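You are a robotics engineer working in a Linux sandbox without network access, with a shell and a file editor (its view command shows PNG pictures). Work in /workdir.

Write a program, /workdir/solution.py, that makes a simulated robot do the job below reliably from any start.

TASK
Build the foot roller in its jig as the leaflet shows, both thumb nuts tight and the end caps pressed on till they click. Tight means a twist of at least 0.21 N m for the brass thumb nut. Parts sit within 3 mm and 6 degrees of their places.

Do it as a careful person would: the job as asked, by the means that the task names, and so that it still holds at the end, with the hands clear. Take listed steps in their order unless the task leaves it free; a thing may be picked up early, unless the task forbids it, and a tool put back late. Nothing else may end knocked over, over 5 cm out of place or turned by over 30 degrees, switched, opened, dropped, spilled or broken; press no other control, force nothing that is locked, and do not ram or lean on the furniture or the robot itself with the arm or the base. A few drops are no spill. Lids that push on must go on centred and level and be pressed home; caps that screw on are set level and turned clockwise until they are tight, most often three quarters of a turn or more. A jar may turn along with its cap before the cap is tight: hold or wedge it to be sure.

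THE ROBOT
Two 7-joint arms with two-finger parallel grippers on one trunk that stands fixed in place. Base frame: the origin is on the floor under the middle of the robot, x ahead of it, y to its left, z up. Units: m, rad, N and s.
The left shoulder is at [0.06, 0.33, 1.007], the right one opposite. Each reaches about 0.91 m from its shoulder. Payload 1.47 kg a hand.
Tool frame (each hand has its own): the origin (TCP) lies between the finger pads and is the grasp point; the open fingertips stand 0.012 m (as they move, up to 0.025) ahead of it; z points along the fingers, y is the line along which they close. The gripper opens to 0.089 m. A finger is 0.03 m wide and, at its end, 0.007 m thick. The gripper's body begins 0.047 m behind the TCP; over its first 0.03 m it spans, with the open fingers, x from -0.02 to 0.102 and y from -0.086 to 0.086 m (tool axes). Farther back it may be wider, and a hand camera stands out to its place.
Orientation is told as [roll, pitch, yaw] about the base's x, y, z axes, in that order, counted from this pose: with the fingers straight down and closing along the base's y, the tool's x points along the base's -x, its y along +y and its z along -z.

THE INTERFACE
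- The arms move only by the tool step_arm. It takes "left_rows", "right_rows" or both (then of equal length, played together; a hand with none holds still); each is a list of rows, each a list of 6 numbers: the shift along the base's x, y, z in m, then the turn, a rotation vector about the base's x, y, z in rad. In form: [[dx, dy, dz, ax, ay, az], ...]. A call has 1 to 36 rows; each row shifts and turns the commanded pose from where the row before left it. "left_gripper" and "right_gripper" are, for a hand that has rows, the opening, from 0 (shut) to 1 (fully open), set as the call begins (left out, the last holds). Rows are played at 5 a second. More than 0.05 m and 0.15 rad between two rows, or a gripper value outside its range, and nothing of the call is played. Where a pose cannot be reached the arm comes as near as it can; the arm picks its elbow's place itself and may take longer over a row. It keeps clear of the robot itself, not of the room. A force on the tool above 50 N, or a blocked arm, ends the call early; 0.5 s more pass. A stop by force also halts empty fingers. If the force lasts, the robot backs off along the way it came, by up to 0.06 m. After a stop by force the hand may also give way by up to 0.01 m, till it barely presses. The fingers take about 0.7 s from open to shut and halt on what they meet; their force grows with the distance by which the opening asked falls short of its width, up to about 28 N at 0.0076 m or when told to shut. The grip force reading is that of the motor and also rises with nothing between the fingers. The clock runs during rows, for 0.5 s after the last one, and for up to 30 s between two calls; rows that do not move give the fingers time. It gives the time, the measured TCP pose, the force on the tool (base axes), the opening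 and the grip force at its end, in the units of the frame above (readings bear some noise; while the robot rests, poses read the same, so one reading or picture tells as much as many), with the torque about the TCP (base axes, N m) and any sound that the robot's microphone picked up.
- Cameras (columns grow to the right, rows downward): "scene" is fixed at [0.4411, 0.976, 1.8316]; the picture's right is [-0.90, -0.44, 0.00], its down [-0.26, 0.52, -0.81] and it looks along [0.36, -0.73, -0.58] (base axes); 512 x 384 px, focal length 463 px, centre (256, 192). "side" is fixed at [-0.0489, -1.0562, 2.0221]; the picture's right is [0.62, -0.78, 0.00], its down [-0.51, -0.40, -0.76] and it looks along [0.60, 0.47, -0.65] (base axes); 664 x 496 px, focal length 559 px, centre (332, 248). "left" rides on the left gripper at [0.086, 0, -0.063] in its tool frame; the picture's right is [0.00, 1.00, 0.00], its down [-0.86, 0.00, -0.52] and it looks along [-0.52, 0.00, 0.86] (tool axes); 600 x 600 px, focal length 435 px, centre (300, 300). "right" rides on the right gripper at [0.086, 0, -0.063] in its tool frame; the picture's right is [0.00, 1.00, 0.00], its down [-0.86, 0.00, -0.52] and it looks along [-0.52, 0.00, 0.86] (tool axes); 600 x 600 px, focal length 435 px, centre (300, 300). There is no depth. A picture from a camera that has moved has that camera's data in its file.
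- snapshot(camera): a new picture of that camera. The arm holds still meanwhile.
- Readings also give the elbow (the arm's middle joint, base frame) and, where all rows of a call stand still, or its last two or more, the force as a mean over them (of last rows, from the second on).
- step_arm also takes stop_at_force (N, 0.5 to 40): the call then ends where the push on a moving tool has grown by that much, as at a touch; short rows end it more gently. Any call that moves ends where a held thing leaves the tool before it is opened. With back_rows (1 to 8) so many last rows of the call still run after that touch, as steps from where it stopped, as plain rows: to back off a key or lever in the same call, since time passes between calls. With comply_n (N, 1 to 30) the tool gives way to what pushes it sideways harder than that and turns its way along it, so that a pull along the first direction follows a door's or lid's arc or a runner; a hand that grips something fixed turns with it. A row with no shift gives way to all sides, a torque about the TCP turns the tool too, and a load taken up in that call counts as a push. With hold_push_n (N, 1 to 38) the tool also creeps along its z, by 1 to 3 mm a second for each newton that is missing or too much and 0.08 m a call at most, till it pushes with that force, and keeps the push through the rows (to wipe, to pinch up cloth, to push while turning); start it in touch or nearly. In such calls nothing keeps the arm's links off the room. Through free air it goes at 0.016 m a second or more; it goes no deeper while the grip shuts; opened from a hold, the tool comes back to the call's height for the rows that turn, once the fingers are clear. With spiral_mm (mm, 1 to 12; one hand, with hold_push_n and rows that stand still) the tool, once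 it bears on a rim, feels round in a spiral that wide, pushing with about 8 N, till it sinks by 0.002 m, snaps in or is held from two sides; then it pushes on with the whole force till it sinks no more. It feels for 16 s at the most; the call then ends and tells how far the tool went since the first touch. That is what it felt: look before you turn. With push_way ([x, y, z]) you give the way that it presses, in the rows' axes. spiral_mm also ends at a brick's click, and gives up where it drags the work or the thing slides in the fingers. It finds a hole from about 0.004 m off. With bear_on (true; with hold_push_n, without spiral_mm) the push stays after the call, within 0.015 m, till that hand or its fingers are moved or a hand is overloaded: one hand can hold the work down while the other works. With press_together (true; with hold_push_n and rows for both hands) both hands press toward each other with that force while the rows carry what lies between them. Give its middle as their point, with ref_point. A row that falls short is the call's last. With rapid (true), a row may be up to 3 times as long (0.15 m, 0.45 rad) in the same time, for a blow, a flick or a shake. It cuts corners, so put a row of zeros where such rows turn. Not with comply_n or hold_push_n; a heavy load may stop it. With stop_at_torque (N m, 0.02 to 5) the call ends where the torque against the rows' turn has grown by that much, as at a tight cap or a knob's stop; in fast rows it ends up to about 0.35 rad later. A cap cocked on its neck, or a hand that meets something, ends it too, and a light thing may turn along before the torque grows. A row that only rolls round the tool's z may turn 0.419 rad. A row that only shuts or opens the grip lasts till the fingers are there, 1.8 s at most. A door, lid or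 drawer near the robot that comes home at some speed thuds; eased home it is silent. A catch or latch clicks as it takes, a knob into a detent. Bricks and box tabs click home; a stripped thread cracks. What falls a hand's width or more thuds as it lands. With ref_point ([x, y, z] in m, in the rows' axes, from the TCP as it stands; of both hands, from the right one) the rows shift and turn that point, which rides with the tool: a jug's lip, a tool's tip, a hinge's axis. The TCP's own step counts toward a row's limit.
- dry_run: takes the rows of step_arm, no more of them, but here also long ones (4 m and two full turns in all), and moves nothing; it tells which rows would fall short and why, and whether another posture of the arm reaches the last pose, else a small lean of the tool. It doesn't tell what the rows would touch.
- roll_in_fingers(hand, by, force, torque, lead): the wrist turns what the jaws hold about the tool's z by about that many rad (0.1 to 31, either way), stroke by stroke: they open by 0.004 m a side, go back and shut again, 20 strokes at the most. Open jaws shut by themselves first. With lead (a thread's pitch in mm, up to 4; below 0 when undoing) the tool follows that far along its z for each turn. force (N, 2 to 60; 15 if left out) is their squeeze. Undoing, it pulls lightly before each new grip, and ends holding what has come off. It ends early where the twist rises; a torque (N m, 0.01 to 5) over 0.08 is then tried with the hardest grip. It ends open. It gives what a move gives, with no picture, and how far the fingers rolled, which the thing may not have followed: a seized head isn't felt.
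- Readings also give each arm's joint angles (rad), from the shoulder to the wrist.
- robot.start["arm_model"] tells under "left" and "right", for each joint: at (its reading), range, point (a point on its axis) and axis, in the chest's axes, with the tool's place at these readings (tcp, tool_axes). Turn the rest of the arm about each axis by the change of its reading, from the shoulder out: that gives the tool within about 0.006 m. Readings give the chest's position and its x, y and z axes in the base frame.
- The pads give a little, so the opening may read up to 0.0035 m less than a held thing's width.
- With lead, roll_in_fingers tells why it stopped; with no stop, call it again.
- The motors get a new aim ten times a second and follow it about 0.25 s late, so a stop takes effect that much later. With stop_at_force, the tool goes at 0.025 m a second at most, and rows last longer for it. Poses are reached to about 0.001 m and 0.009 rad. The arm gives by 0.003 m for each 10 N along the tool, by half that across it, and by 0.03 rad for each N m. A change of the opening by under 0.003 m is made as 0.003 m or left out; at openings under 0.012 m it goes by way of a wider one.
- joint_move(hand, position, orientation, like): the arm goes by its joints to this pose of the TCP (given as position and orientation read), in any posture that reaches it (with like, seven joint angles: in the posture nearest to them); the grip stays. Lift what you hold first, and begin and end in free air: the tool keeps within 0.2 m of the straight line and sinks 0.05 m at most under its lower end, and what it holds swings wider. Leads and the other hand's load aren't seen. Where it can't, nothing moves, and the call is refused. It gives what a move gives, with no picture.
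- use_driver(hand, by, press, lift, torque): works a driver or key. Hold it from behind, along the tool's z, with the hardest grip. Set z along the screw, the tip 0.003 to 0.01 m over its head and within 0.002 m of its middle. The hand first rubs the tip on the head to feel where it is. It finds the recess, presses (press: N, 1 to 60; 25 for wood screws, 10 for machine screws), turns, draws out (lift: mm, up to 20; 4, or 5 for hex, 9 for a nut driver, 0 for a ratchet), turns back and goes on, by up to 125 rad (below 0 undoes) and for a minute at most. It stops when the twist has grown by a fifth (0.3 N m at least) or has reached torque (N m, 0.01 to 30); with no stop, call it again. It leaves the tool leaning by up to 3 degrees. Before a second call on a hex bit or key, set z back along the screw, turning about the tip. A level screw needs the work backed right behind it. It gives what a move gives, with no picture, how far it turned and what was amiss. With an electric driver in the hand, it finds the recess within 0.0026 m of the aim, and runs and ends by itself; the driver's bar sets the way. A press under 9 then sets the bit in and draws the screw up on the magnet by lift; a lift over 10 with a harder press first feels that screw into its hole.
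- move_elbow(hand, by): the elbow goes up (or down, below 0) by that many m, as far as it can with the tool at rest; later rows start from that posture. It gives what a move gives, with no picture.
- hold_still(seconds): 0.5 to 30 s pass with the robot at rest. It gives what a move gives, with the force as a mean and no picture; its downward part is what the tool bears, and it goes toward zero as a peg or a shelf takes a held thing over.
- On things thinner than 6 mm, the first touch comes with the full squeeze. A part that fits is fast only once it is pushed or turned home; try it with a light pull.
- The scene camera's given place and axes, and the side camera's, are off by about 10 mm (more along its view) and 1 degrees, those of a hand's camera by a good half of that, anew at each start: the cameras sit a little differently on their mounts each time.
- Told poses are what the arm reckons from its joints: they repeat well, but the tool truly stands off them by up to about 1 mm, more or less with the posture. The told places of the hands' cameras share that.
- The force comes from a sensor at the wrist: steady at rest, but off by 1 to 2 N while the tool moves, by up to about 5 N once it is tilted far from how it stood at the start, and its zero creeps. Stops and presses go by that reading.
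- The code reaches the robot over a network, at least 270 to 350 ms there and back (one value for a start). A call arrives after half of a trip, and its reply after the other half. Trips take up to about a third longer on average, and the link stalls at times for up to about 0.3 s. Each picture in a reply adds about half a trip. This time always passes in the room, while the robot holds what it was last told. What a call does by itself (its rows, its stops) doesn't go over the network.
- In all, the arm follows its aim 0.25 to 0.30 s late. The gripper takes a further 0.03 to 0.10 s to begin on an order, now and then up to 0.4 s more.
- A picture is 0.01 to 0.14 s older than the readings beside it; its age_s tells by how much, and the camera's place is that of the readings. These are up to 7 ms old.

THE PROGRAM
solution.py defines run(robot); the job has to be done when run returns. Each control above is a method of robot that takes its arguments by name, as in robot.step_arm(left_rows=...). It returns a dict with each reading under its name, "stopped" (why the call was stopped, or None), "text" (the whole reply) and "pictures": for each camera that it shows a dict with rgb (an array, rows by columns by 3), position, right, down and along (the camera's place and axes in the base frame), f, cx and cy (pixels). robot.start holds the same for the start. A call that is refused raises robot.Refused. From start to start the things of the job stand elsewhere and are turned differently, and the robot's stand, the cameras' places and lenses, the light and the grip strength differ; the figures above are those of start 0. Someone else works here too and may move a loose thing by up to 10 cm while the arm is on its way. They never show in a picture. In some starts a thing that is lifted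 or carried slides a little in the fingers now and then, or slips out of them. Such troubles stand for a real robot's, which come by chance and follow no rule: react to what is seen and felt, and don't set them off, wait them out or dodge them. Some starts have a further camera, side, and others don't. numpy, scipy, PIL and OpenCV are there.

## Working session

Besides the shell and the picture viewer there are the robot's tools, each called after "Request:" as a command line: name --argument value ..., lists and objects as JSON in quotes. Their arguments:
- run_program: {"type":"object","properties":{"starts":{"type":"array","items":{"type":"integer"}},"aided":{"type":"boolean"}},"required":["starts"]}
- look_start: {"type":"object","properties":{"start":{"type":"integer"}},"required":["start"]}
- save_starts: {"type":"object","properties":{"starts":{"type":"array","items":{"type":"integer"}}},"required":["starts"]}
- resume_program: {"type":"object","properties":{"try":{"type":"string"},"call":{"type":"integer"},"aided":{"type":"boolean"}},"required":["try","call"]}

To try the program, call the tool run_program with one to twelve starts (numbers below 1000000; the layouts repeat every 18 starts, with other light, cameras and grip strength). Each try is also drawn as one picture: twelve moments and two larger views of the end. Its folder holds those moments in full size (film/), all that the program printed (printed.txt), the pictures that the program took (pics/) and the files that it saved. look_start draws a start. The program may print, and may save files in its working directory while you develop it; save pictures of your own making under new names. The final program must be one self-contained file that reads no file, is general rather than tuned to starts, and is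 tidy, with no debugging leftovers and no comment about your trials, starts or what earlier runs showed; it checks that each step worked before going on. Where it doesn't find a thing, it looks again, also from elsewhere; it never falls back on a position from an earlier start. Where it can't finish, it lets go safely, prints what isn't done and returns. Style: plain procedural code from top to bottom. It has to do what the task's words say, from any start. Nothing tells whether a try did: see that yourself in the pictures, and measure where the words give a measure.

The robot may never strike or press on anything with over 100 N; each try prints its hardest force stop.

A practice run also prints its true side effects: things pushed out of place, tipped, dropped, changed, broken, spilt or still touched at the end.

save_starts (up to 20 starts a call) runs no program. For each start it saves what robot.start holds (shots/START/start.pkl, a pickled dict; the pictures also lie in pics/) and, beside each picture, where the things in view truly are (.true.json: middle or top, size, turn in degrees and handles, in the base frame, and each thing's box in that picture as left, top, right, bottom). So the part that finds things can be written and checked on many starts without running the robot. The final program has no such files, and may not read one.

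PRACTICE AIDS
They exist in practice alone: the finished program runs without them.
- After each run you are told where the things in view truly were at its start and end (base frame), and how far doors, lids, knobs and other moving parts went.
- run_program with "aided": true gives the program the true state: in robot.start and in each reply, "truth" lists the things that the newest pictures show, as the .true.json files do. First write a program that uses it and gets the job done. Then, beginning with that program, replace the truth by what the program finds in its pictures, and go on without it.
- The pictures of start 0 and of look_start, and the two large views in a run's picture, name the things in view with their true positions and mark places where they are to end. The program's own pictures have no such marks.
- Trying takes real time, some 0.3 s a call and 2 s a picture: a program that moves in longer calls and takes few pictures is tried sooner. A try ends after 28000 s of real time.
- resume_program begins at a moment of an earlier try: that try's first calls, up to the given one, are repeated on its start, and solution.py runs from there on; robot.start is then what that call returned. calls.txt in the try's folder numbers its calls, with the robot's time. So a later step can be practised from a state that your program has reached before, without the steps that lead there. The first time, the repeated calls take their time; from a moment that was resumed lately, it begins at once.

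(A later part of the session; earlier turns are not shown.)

```bash
cd /workdir && wc -l src/*.py && ls tmp runs | head -100
```

```text
  132 src/a_base.py
   79 src/b_cam.py
   27 src/c_col.py
  164 src/d_see.py
  113 src/e_fit.py
  172 src/f_plan.py
  171 src/g_arm.py
  457 src/h_job.py
   85 src/z_dev.py
 1400 total
runs:
003_start0
004_start0
005_start0
006_start4
007_start5
008_start5
009_start5
010_start5
011_start21
011_start26
011_start32
012_start44
013_start18
013_start19
013_start20
013_start22
013_start23
013_start24
013_start25
013_start27
013_start28
013_start29
013_start30
013_start39
014_start31
014_start33
014_start34
014_start35
014_start50
015_start0
015_start4
016_start55
016_start57
016_start58
016_start59
016_start60
016_start62
016_start64
016_start65
016_start68
016_start69
016_start70
016_start71
017_start0
018_start0
018_start1
018_start10
018_start13
018_start2
018_start4
018_start5
018_start7

tmp:
a.png
b.png
ba.py
ba2.py
bias.pkl
build.sh
cal.pkl
cal.py
col.pkl
data.py
dev.py
ed.py
ex.pkl
fg.py
geo.py
lib0.py
m0.png
m1.png
mk_ex.py
rec.py
skim.sh
sol_rev2_dev.py
src_rev2
t10.py
t2.py
t3.py
t4.py
t5.py
t6.py
t7.py
t8.py
t9.py
t_b2.py
t_bias.py
t_cal.py
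t_cal2.py
t_col.py
t_det.py
t_fit.py
t_lut.py
t_ly.py
t_plan.py
t_prof.py
t_rod.py
truth.py
```

```bash
cd /workdir && cat src/a_base.py src/d_see.py
```

```text
"""Builds the foot roller: three layers of rollers, the side bar, two thumb nuts, two end caps.

Each part is found and measured with the hand cameras, picked up, measured again in the hand,
put in its place under force control and checked there. Units: m, rad, N; base frame unless noted.
"""
import cv2
import numpy as np
from scipy.ndimage import gaussian_filter1d, map_coordinates, maximum_filter1d
from scipy.optimize import least_squares
from scipy.spatial import cKDTree
from scipy.spatial.transform import Rotation

# ---------------------------------------------------------------- the robot and the kit

UP = np.array([0.0, 0.0, 1.0])
SIDE = {"left": 1, "right": -1}
TOOL_DOWN = np.diag([-1.0, 1.0, -1.0])
UPSIDE_DOWN = np.diag([1.0, -1.0, -1.0, 1.0])
FULL_OPENING = 0.089
CAMERA_AT = np.array([0.086, 0.0, -0.063])
CAMERA_PITCH = 0.5435
CAMERA_AXES = np.array([[0, -np.cos(CAMERA_PITCH), -np.sin(CAMERA_PITCH)],
                        [1, 0, 0],
                        [0, -np.sin(CAMERA_PITCH), np.cos(CAMERA_PITCH)]])

TABLE_Z, TRAY_Z, PLATE_Z, BASE_Z, SHOULDER_Z, BAR_TOP_Z = 0.740, 0.749, 0.750, 0.768, 0.885, 0.901
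VIEW_Z, CLOSE_VIEW_Z, CLEAR_Z = 0.995, 0.85, 0.965
ROD_OFFSETS = (0.069, 0.023, -0.023, -0.069)
TIP_Z = (0.9135, 0.911, 0.911, 0.9135)
TIP_RADII = (0.0021, 0.00195, 0.00195, 0.0021)
ROLLERS = ("ribbed", "studded", "jade")
LAYERS = (("ribbed", "studded", "studded", "ribbed"),
          ("studded", "jade", "jade", "studded"),
          ("ribbed", "studded", "studded", "ribbed"))
KIT = {"ribbed": 4, "studded": 6, "jade": 2, "bar": 1, "nut": 2, "cap": 2}
NAMES = {"ribbed": "ribbed roller", "studded": "studded roller", "jade": "jade roller",
         "bar": "side bar", "nut": "thumb nut", "cap": "end cap"}

# Half the width and half the height of each part, and the materials that it may look like.
SIZE = {"bar": (0.025, 0.008), "ribbed": (0.02, 0.019), "studded": (0.02, 0.019), "jade": (0.02, 0.019),
        "nut": (0.014, 0.0095), "cap": (0.009, 0.008)}
MADE_OF = {"bar": ["ribbed"], "ribbed": ["ribbed"], "studded": ["studded"], "jade": ["jade"],
           "nut": ["brass", "ribbed"], "cap": ["black", "studded"]}
HALF_WIDTH_SEEN = {"bar": (0.02, 0.033), "ribbed": (0.0165, 0.026), "studded": (0.015, 0.026), "jade": (0.015, 0.026),
                   "nut": (0.008, 0.0165), "cap": (0.006, 0.0125)}
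# Outlines: (radius, height) of the round parts; (end, corner radius) of the bar.
PROFILE = {"ribbed": [(0.018, -0.019), (0.0197, -0.0165), (0.0197, 0.0165), (0.018, 0.019)],
           "studded": [(0.0175, -0.019), (0.0193, -0.015), (0.0193, 0.015), (0.0175, 0.019)],
           "jade": [(0.0194 - 17 * z ** 2, z) for z in np.linspace(-0.019, 0.019, 9)],
           "nut": [(0.008, -0.0095), (0.0137, -0.002), (0.0137, 0.008), (0.0125, 0.0095)],
           "cap": [(0.0087, -0.008), (0.0087, 0.005), (0.007, 0.008)]}
HOLE = {"ribbed": (0.0055, 0.0165), "studded": (0.0055, 0.0165), "jade": (0.0055, 0.0165), "bar": (0.0035, 0.008)}
BAR_CORNERS = ((1, 0.012), (-1, 0.02))
# The tilts from upright at which a small part can come to rest on its side.
LYING_TILTS = {"nut": (0.92, np.pi / 2), "cap": (np.pi / 2,)}
LONGEST_STRETCH = 0.638
PICK_SPARE, PLACE_SPARE = 0.016, 0.008
RESTING_OFFSETS = ((-0.125, 0), (-0.165, 0), (-0.125, 0.06), (-0.125, -0.06), (-0.165, 0.06), (-0.165, -0.06))
# Height of a part's middle when it is let go on its rod.
RELEASE_Z = {"ribbed": 0.895, "studded": 0.895, "jade": 0.895, "bar": 0.893, "nut": 0.916, "cap": 0.910}
SEARCH_OFFSETS = [(0, 0, 0)] + [(radius * np.cos(angle), radius * np.sin(angle), 0)
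                                for radius, first in ((0.0012, 0), (0.0022, 0.5)) for angle in np.arange(first, 6, np.pi / 3)]
SURVEY_Y = {"right": (-0.55, -0.35, -0.15), "left": (0.35, 0.15, -0.02)}
SURVEY_SHIFTS = ((0, 0, 0), (-0.1, 0.04, 0.03), (0.06, -0.05, 0.0))
NUT_OPENING, STROKE, WANTED_TORQUE, LEAST_TORQUE = 0.036, 0.785, 0.28, 0.24
MAP_CORNER, MAP_SHAPE = np.array([0.25, -0.9]), (850, 1700)

state = {}


# ---------------------------------------------------------------- geometry

def turn(vector):
    return Rotation.from_rotvec(vector).as_matrix()


def pose(position, axes=np.eye(3)):
    result = np.eye(4)
    result[:3, :3], result[:3, 3] = axes, position
    return result


def shifted(frame, by):
    return pose(frame[:3, 3] + by, frame[:3, :3])


def at_height(frame, z):
    return shifted(frame, UP * (z - frame[2, 3]))


def apply(frame, points):
    return points @ frame[:3, :3].T + frame[:3, 3]


def rotation_between(start, end):
    return Rotation.from_matrix(end[:3, :3] @ start[:3, :3].T).as_rotvec()


def swung(frame, about, angle):
    """A pose turned about the upright through a point."""
    return pose(about) @ pose(np.zeros(3), turn(UP * angle)) @ pose(-about) @ frame


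def unit(vectors):
    return vectors / np.linalg.norm(vectors, axis=-1, keepdims=True)


def lean(heading, tilt):
    """Tool axes with the fingers tilted from straight down toward a heading, camera on that side."""
    return Rotation.from_euler("ZYZ", [heading, -tilt, np.pi]).as_matrix() @ TOOL_DOWN


def ring(radius, z, count=36):
    angles = np.linspace(0, 2 * np.pi, count, endpoint=False)
    return np.c_[radius * np.cos(angles), radius * np.sin(angles), np.full(count, z)]


def robust_step(gaps, values, tolerance):
    """Improves values (each expected within about 1 of zero) so that the gaps close; outliers count little."""
    now = gaps(values) / tolerance
    slopes = np.stack([(gaps(values + 0.01 * axis) / tolerance - now) / 0.01 for axis in np.eye(len(values))], 1)
    step = np.zeros(len(values))
    for _ in range(6):
        weighted = slopes.T / (1 + (now + slopes @ step) ** 2)
        step = -np.linalg.solve(weighted @ slopes + 0.1 * np.eye(len(values)), weighted @ now + 0.1 * values)
    return values + step


def fingertip_z(opening):
    """How far the fingertips stand ahead of the TCP; the fingers swing on 55 mm links."""
    return np.sqrt(0.055 ** 2 - (opening / 2 - 0.009) ** 2) - 0.0299



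def hand_boxes(opening):
    """One half (y >= 0) of the hand as boxes in the tool frame: low corners, high corners."""
    pad, tip = opening / 2, fingertip_z(opening)
    boxes = np.array([[(-0.0150, pad, tip - 0.038), (0.0160, pad + 0.007, tip)],
                      [(-0.0085, pad, tip - 0.040), (0.0085, pad + 0.014, tip - 0.018)],
                      [(-0.0130, pad - 0.006, -0.047), (0.0130, pad + 0.034, tip - 0.036)],
                      [(-0.0200, 0, -0.080), (0.0400, 0.080, -0.047)],
                      [(0, 0, -0.120), (0.1100, 0.050, -0.047)],
                      [(-0.0450, 0, -0.300), (0.0450, 0.050, -0.075)]])
    return boxes[:, 0], boxes[:, 1]


def corners(low, high):
    """The eight corners of each box."""
    return np.where(np.indices((2, 2, 2)).reshape(3, -1).T, high[:, None], low[:, None])


def make_view(hand, picture, opening):
    """A picture with its true camera pose and each pixel's material (-1 where a finger hides it)."""
    mount, lookup = state[hand]["mount"], state[hand]["lookup"]
    told = pose(picture["position"], np.c_[picture["right"], picture["down"], picture["along"]])
    smooth = cv2.GaussianBlur(picture["rgb"], (0, 0), 0.8)
    material = lookup[tuple(np.moveaxis(smooth // 4, 2, 0))].astype(np.int8)
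    for box in corners(*hand_boxes(opening))[:3]:
        for side in (1, -1):
            pixels = project(mount, picture["f"], box * [1, side, 1])
            cv2.fillConvexPoly(material, cv2.convexHull(np.round(pixels).astype(np.int32)), -1)
    contrast = np.sqrt(sum((slope ** 2).sum(2) for slope in np.gradient(smooth.astype(np.float32), axis=(0, 1))))
    return {"camera": told @ np.linalg.inv(pose(CAMERA_AT, CAMERA_AXES)) @ mount, "focal": picture["f"],
            "material": material, "contrast": contrast, "light": np.log(smooth.mean(2) + 20)}


def made_of(material, *names):
    return np.isin(material, [MATERIALS.index(name) for name in names]).astype(np.uint8)


def disc(radius):
    return cv2.getStructuringElement(cv2.MORPH_ELLIPSE, (2 * radius + 1, 2 * radius + 1))


# ---------------------------------------------------------------- finding things on the table

def plan_view(view, z):
    """The view's materials laid out on a level plane, a millimetre to a cell (-1 where unseen)."""
    camera, focal = view["camera"], view["focal"]
    cell_to_ray = np.c_[[0, 0.001, 0], [0.001, 0, 0], np.r_[MAP_CORNER, z] - camera[:3, 3]]
    lens = np.array([[focal, 0, 299.5], [0, focal, 299.5], [0, 0, 1]])
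    return cv2.warpPerspective(view["material"].astype(np.int16), lens @ camera[:3, :3].T @ cell_to_ray,
                               MAP_SHAPE[::-1], flags=cv2.INTER_NEAREST | cv2.WARP_INVERSE_MAP, borderValue=-1)


def patches(mask, least=1, most=np.inf):
    """The places (x, y) of the cells of each connected patch of a map."""
    count, labels, boxes, _ = cv2.connectedComponentsWithStats(mask.astype(np.uint8))
    return [MAP_CORNER + 0.001 * (np.argwhere(labels[top:top + rows, left:left + columns] == k) + [top, left])
            for k, (left, top, columns, rows, area) in enumerate(boxes) if k and least <= area <= most]


def cell(places):
    """Index of the map cells at these places."""
    index = np.round((np.asarray(places)[..., :2] - MAP_CORNER) * 1000).astype(int)
    return tuple(np.moveaxis(np.clip(index, 0, np.array(MAP_SHAPE) - 1), -1, 0))


def fill(grid, places, value):
    """Sets the cells of a map within the hull of these places."""
    cv2.fillConvexPoly(grid, cv2.convexHull(np.stack(cell(places)[::-1], 1).astype(np.int32)), value)


def middle_and_extent(places):
    """A patch's middle, length, width and the heading of its length."""
    middle, (length, width), degrees = cv2.minAreaRect(places.astype(np.float32))
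    return np.array(middle), max(length, width), min(length, width), np.radians(degrees + 90 * (width > length))


def find_jig(view):
    """Rough pose of the wooden base on the dark plate, or None."""
    plan = plan_view(view, BASE_Z)
    wood = cv2.morphologyEx(made_of(plan, "ribbed"), cv2.MORPH_OPEN, disc(2))
    for places in patches(cv2.morphologyEx(wood, cv2.MORPH_CLOSE, disc(6)), 6000):
        middle, length, width, heading = middle_and_extent(places)
        jig = pose(np.r_[middle, 0], turn(UP * (heading % np.pi)))
        border = [[x, y, 0] for x in np.linspace(-0.1, 0.1, 21) for y in (-0.042, 0.042)]
        if 0.19 < length < 0.26 and width < 0.08 and made_of(plan, "black")[cell(apply(jig, border))].mean() > 0.4:
            return jig
    return None


def extend_maps(view):
    """Notes what the view shows of the table, the trays and the leaflet that stands behind the jig."""
    plan = plan_view(view, TRAY_Z)
    green = patches(cv2.erode(made_of(plan, "table"), disc(5)), 8000)
    if green:
        fill(state["table"], np.vstack(green + patches(state["table"])), 1)
    for places in patches(cv2.morphologyEx(made_of(plan, "white"), cv2.MORPH_OPEN, disc(2)), 800):
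        if state["table"][cell(places)].any() and places[:, 0].max() > state["jig"][0, 3] + 0.17:
            fill(state["leaflet"], places, 1)
        elif state["table"][cell(places)].mean() > 0.5:
            fill(state["tray"], places, 1)


def jig_solids():
    """Corner points of the jig's plate, its blocks, the base, the rods and each part that is built in."""
    halves = np.array([[0.131, 0.052], [0.12, 0.04], [0.109, 0.027]])
    boxes = corners(np.c_[-halves, np.full(3, TABLE_Z)], np.c_[halves, [PLATE_Z, BASE_Z, BASE_Z]])
    rods = [np.vstack([ring(radius, BASE_Z), ring(radius, top)]) + [x, 0, 0]
            for x, tip in zip(ROD_OFFSETS, TIP_Z) for radius, top in ((0.0045, SHOULDER_Z), (0.003, tip))]
    built = [apply(seat(*entry), outer_points(entry[0])) for entry in state["built"]]
    return [apply(state["jig"], points) for points in list(boxes) + rods] + built


def seat(kind, rod, z):
    """The pose of a part on a rod (the bar: on all of them) with its middle at that height."""
    return state["jig"] @ pose([0 if kind == "bar" else ROD_OFFSETS[rod], 0, z])


def masked(view, solids):
    """The view with the material -2 wherever these solids show."""
    material = view["material"].copy()
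    for points in solids:
        pixels = np.clip(project(view["camera"], view["focal"], points), -9999, 9999)
        cv2.fillConvexPoly(material, cv2.convexHull(pixels.astype(np.int32)), -2)
    return dict(view, material=material)


def distance_inside(mask):
    return cv2.distanceTransform(mask.astype(np.uint8), cv2.DIST_L2, 5) / 1000


def find_parts(view):
    """Loose parts in a view as (kind, rough pose). A black cap cannot be told from the jig's plate."""
    wanted = state["table"] & ~cv2.dilate(state["leaflet"], disc(5))
    found = []
    for kind, (radius, half_height) in SIZE.items():
        plan = plan_view(masked(view, jig_solids()[0 if kind == "cap" else 2:]), TRAY_Z + 1.15 * half_height)
        margin = distance_inside(plan != -1 if kind in ROLLERS else plan >= 0)
        mask = cv2.morphologyEx(made_of(plan, *MADE_OF[kind]), cv2.MORPH_OPEN, disc(1))
        mask = cv2.morphologyEx(mask, cv2.MORPH_CLOSE, disc(8 if kind == "bar" else 3))
        for hole in patches(1 - mask, most=300):
            mask[cell(hole)] = 1
        depth, ground = distance_inside(mask), made_of(plan, "table", "white")
        least, most = HALF_WIDTH_SEEN[kind]
        for core in patches(depth > 0.75 * least, 4, 9000):
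            middle, length, _, heading = middle_and_extent(core)
            if ((0.16 < length < 0.22 if kind == "bar" else length < 2.2 * radius)
                    and least < depth[cell(core)].max() < most and wanted[cell(middle)]
                    and margin[cell(core)].min() > 0.75 * least + 0.004
                    and ground[cell(middle + ring(1.5 * radius, 0)[:, :2])].mean() > 0.3
                    and all(np.linalg.norm(middle - other[:2, 3]) > 0.02 for _, other in found)):
                found.append((kind, pose(np.r_[middle, TRAY_Z + half_height], turn(UP * heading))))
    return found


def update_loose_parts(view):
    """Brings the list of loose parts up to date with what a view shows."""
    found = find_parts(view)
    margin = distance_inside(plan_view(masked(view, jig_solids()), TRAY_Z + 0.01) >= 0)
    for kind, frame in state["loose"]:
        hidden = margin[cell(apply(frame, outer_points(kind)))].min() < 0.022
        if hidden and all(np.linalg.norm(frame[:2, 3] - other[:2, 3]) > 0.022 for _, other in found):
            found.append((kind, frame))
    state["loose"] = found
```

```bash
cd /workdir && cat src/b_cam.py src/c_col.py | head -100; cat src/e_fit.py
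```

```text
# ---------------------------------------------------------------- hand cameras

def project(camera, focal, points):
    seen = (points - camera[:3, 3]) @ camera[:3, :3]
    return seen[..., :2] / np.maximum(seen[..., 2:], 1e-3) * focal + 299.5


def sample(image, pixels):
    return map_coordinates(image, [pixels[..., 1], pixels[..., 0]], order=1, mode="nearest")


def steps_along(image, pixels, normals, reach):
    """Offsets along each normal, and how steeply the image rises there."""
    offsets = np.arange(-reach - 3, reach + 3.1, 0.5)
    profiles = sample(image, pixels[:, None] + offsets[:, None] * normals[:, None])
    return offsets[6:-6], 2 * gaussian_filter1d(profiles, 2, axis=1, order=1)[:, 6:-6]


def peaks(offsets, scores):
    """Where each row of scores is highest, to a fraction of a step, and how high."""
    best = np.clip(scores.argmax(1), 1, len(offsets) - 2)
    before, top, after = (scores[np.arange(len(scores)), best + k] for k in (-1, 0, 1))
    fraction = np.clip(0.5 * (before - after) / np.minimum(before - 2 * top + after, -1e-9), -1, 1)
    return offsets[best] + 0.5 * fraction, top


def finger_outline():
    """Points on the outline of the open fingers, and a step along it from each (tool frame)."""
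    lines = [((0.0157, 0.0035, -0.0027), (0.0157, 0.0065, -0.0027), 8),
             ((0.0157, 0.0068, -0.004), (0.0157, 0.0068, -0.015), 16),
             ((0.0074, 0.0140, -0.023), (0.0074, 0.0140, -0.034), 16),
             ((-0.011, 0, -0.0015), (0.011, 0, -0.0015), 24),
             ((-0.0147, 0, -0.030), (-0.0147, 0, -0.007), 24)]
    points = np.vstack([np.linspace(a, b, n) for a, b, n in lines])
    points += [0, FULL_OPENING / 2, fingertip_z(FULL_OPENING)]
    steps = np.vstack([np.tile(unit(np.subtract(b, a)), (n, 1)) for a, b, n in lines]) * 1e-4
    return np.vstack([points, points * [1, -1, 1]]), np.vstack([steps, steps * [-1, 1, -1]])


def calibrate(pictures):
    """From pictures of the table past the open fingers: the camera's true mount and the table's colour."""
    colours = np.vstack([p["rgb"][::4, ::4].reshape(-1, 3) for p in pictures]).astype(float)
    greenness = (2 * colours[:, 1] - colours[:, 0] - colours[:, 2]) / (colours.sum(1) + 150)
    low, high = np.percentile(greenness, [60, 92])
    table = np.median(colours[(greenness >= low) & (greenness <= high)], axis=0)

    grey = np.percentile([p["rgb"].mean(2) for p in pictures], 65, axis=0) / table.mean()
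    grey, focal = np.minimum(grey, 0.8), pictures[0]["f"]
    points, steps = finger_outline()

    def mount(error):
        return pose(CAMERA_AT + CAMERA_AXES @ error[:3], CAMERA_AXES @ turn(error[3:6]))

    def outline(error):
        pixels = project(mount(error), focal, points)
        along = unit(project(mount(error), focal, points + steps) - pixels)
        return pixels, along[:, ::-1] * [1, -1]

    def contrast(error):
        pixels, normals = outline(error)
        return np.mean(sample(grey, pixels + 5 * normals) - sample(grey, pixels - 5 * normals))

    lateral = np.arange(-0.012, 0.0121, 0.0015)
    error = max((np.array([x, y, z, 0, 0, 0, 0.3]) for x in lateral for y in lateral
                 for z in np.arange(-0.024, 0.025, 0.004)), key=contrast)
    for reach in (10, 6, 3, 2, 2):
        pixels, normals = outline(error)
        offsets, strength = peaks(*steps_along(grey, pixels, normals, reach))
        edges = pixels + offsets[:, None] * normals
        good = (strength > 0.03) & (pixels.min(1) > 6) & (pixels.max(1) < 593)

        def misfit(trial):
            apart = ((project(mount(trial), focal, points) - edges) * normals).sum(1) + trial[6]
            return np.r_[apart[good], trial[3:6] / 0.004, trial[6] / 0.5]

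        error = least_squares(misfit, error, loss="soft_l1", f_scale=reach / 10, x_scale="jac").x
    return mount(error), table, np.mean(np.abs(misfit(error)) < 0.7) * good.mean()



# Shades of each material, dark to bright, as multiples of the table's colour.
PALETTE = {
    "table": [(0.45, 0.47, 0.45), (1.0, 1.0, 1.0), (1.16, 1.16, 1.17)],
    "white": [(0.85, 0.72, 0.77), (1.17, 0.99, 1.06), (1.95, 1.6, 1.78)],
    "black": [(0.03, 0.03, 0.03), (0.17, 0.14, 0.18), (0.43, 0.38, 0.45), (0.72, 0.62, 0.72)],
    "ribbed": [(0.8, 0.53, 0.34), (1.26, 0.88, 0.73), (1.51, 1.1, 0.96), (1.96, 1.44, 1.31)],
    "studded": [(0.22, 0.12, 0.03), (0.4, 0.21, 0.08), (0.54, 0.32, 0.22), (0.73, 0.48, 0.45), (1.08, 0.76, 0.74)],
    "jade": [(0.08, 0.26, 0.13), (0.4, 0.68, 0.51), (0.71, 1.03, 0.86), (1.1, 1.38, 1.26)],
    "brass": [(0.61, 0.4, 0.06), (0.77, 0.51, 0.12), (1.07, 0.73, 0.31), (1.47, 1.04, 0.66), (2.1, 1.43, 0.85)],
}
MATERIALS = list(PALETTE)


def material_lookup(table):
    """For each colour, in steps of four grey levels, the material that it is nearest to."""
    def tone(rgb):
        logs = np.log(rgb + 15)
        return np.c_[logs[:, 0] - logs[:, 1], logs[:, 2] - logs[:, 1], 0.25 * logs[:, 1]]



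# ---------------------------------------------------------------- measuring a part

def outer_points(kind):
    """Points whose hull is the part's outline; z is a round part's axis, +x the bar's squarer end."""
    if kind != "bar":
        return np.vstack([ring(radius, z) for radius, z in PROFILE[kind]])
    return np.vstack([ring(radius, z) + [end * (0.1075 - radius), side * (0.025 - radius), 0]
                      for end, radius in BAR_CORNERS for side in (1, -1) for z in (-0.006, 0.006)])


def in_sight(view, pixels):
    return map_coordinates(view["material"], pixels.T[::-1], order=0, cval=-1) >= 0


def outline_points(kind, frame, view):
    """Evenly spread points of the part (its own frame) on its outline in the view, with outward normals."""
    points = outer_points(kind)
    pixels = project(view["camera"], view["focal"], apply(frame, points))
    order = cv2.convexHull(pixels.astype(np.float32), returnPoints=False).ravel()
    points, steps = points[np.r_[order, order[0]]], np.diff(pixels[np.r_[order, order[0]]], axis=0)
    travelled = np.r_[0, np.cumsum(np.linalg.norm(steps, axis=1))]
    wanted = np.linspace(0, travelled[-1], 160 if kind == "bar" else 72, endpoint=False)
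    spread = np.stack([np.interp(wanted, travelled, column) for column in points.T], 1)
    return spread, unit(steps[np.searchsorted(travelled, wanted, "right") - 1])[:, ::-1] * [1, -1]


def hole_points(kind, frame, view):
    """Points round the holes that face the camera, with outward normals."""
    facing = unit(view["camera"][:3, 3] - frame[:3, 3]) @ frame[:3, 2]
    if kind not in HOLE or abs(facing) < 0.6:
        return np.zeros((0, 3)), np.zeros((0, 2))
    rim = ring(*HOLE[kind]) * [1, 1, np.sign(facing)]
    rings = np.array([rim + [x, 0, 0] for x in (ROD_OFFSETS if kind == "bar" else [0])])
    pixels = project(view["camera"], view["focal"], apply(frame, rings))
    return rings.reshape(-1, 3), unit(pixels - pixels.mean(1, keepdims=True)).reshape(-1, 2)


def find_edges(kind, frame, view, outside, reach):
    """The part's visible outline and hole points, their normals, the edges near them, and which were found."""
    results = []
    scale = view["focal"] / np.linalg.norm(view["camera"][:3, 3] - frame[:3, 3])
    for features, image, least in ((outline_points, outside, 0.05), (hole_points, view["light"], 0.02)):
        points, normals = features(kind, frame, view)
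        pixels = project(view["camera"], view["focal"], apply(frame, points))
        offsets, rise = steps_along(image, pixels, normals, max(3, round(reach * scale)))
        contrast = sample(view["contrast"], pixels[:, None] + offsets[:, None] * normals[:, None])
        offsets, _ = peaks(offsets, rise * contrast * (1 - 0.5 * (offsets / offsets[-1]) ** 2))
        edges = pixels + offsets[:, None] * normals
        found = (rise.max(1) > least) & in_sight(view, edges + 3 * normals)
        visible = in_sight(view, pixels + 3 * normals)
        results.append([column[visible] for column in (points, normals / scale, edges, found)])
    return [np.concatenate(columns) for columns in zip(*results)]


def measure(kind, guess, views, spread, axes=np.eye(3), reach=0.009):
    """Fits a part's pose to views; spread says how far the guess may be off (3 shifts, 3 turns, in these axes).

    Returns the pose and the share of its visible outline that lies on edges.
    """
    blur = 1.0 if kind == "nut" else 2.5
    outsides = [cv2.GaussianBlur(1.0 - made_of(view["material"], *MADE_OF[kind]), (0, 0), blur) for view in views]

    def moved(change):
        shift, rotation = (change * spread).reshape(2, 3) @ axes.T
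        return pose(guess[:3, 3] + shift, turn(rotation) @ guess[:3, :3])

    def gaps(change):
        frame = moved(change)
        return np.concatenate([((project(view["camera"], view["focal"], apply(frame, points)) - edges) * normals).sum(1)[found]
                               for view, (points, normals, edges, found) in zip(views, seen)])

    change = np.zeros(6)
    for within in (reach, reach, reach / 2, 0.003, 0.003, 0.0025):
        seen = [find_edges(kind, moved(change), view, outside, within) for view, outside in zip(views, outsides)]
        change = robust_step(gaps, change, within / 3)
    change = robust_step(gaps, change, 0.0003)
    visible = sum(len(points) for points, _, _, _ in seen)
    return moved(change), np.exp(-(gaps(change) / 0.0015) ** 2).sum() / max(visible, 30 * len(views))


def measure_rods(view, rods, within):
    """Fits the frame to the shiny tips of these rods and notes its pose. Returns whether they were seen."""
    guess, spread = state["jig"], np.array([0.003, 0.003, 0.0004, 0.005])
    tips = np.array([[[ROD_OFFSETS[rod], 0, TIP_Z[rod]]] for rod in rods])
    rims = np.array([ring(TIP_RADII[rod], 0, 24) for rod in rods])

    def moved(change):
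        return pose(guess[:3, 3] * [1, 1, 0] + change[:3] * spread[:3], turn(UP * change[3] * spread[3]) @ guess[:3, :3])

    def pixels_at(change, size, shifts=0):
        return project(view["camera"], view["focal"], apply(moved(change), tips + size * rims) + shifts)

    shifts = np.mgrid[-within:within:0.0005, -within:within:0.0005, 0:1].reshape(3, -1, 1, 1).transpose(1, 2, 3, 0)
    starts = [np.array([0, 0, 0, yaw]) for yaw in ([0] if len(rods) == 1 else np.arange(-6, 6.1, 1.5))]
    shine = np.array([np.percentile(sample(view["light"], pixels_at(start, 0.6, shifts))
                                    - sample(view["light"], pixels_at(start, 1.4, shifts)), 25, axis=-1) for start in starts])
    total = np.sqrt(np.maximum(shine, 0)).sum(2)
    start, shift = np.unravel_index(total.argmax(), total.shape)
    bright = shine[start, shift] > 0.04
    if bright.sum() < (len(rods) + 1) // 2:
        return False
    tips, rims = tips[bright], rims[bright]
    change = starts[start] + np.r_[shifts[shift, 0, 0] / spread[:3], 0]
    for reach in (2, 1.5):
        pixels = pixels_at(change, 1).reshape(-1, 2)
        normals = unit(pixels_at(change, 1.2).reshape(-1, 2) - pixels)
        offsets, rise = steps_along(view["light"], pixels, normals, reach)
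        edges = pixels + peaks(offsets, -rise)[0][:, None] * normals
        change = robust_step(lambda trial: ((pixels_at(trial, 1).reshape(-1, 2) - edges) * normals).sum(1), change, 2.0)
    state["jig"] = moved(change)
    return True
```

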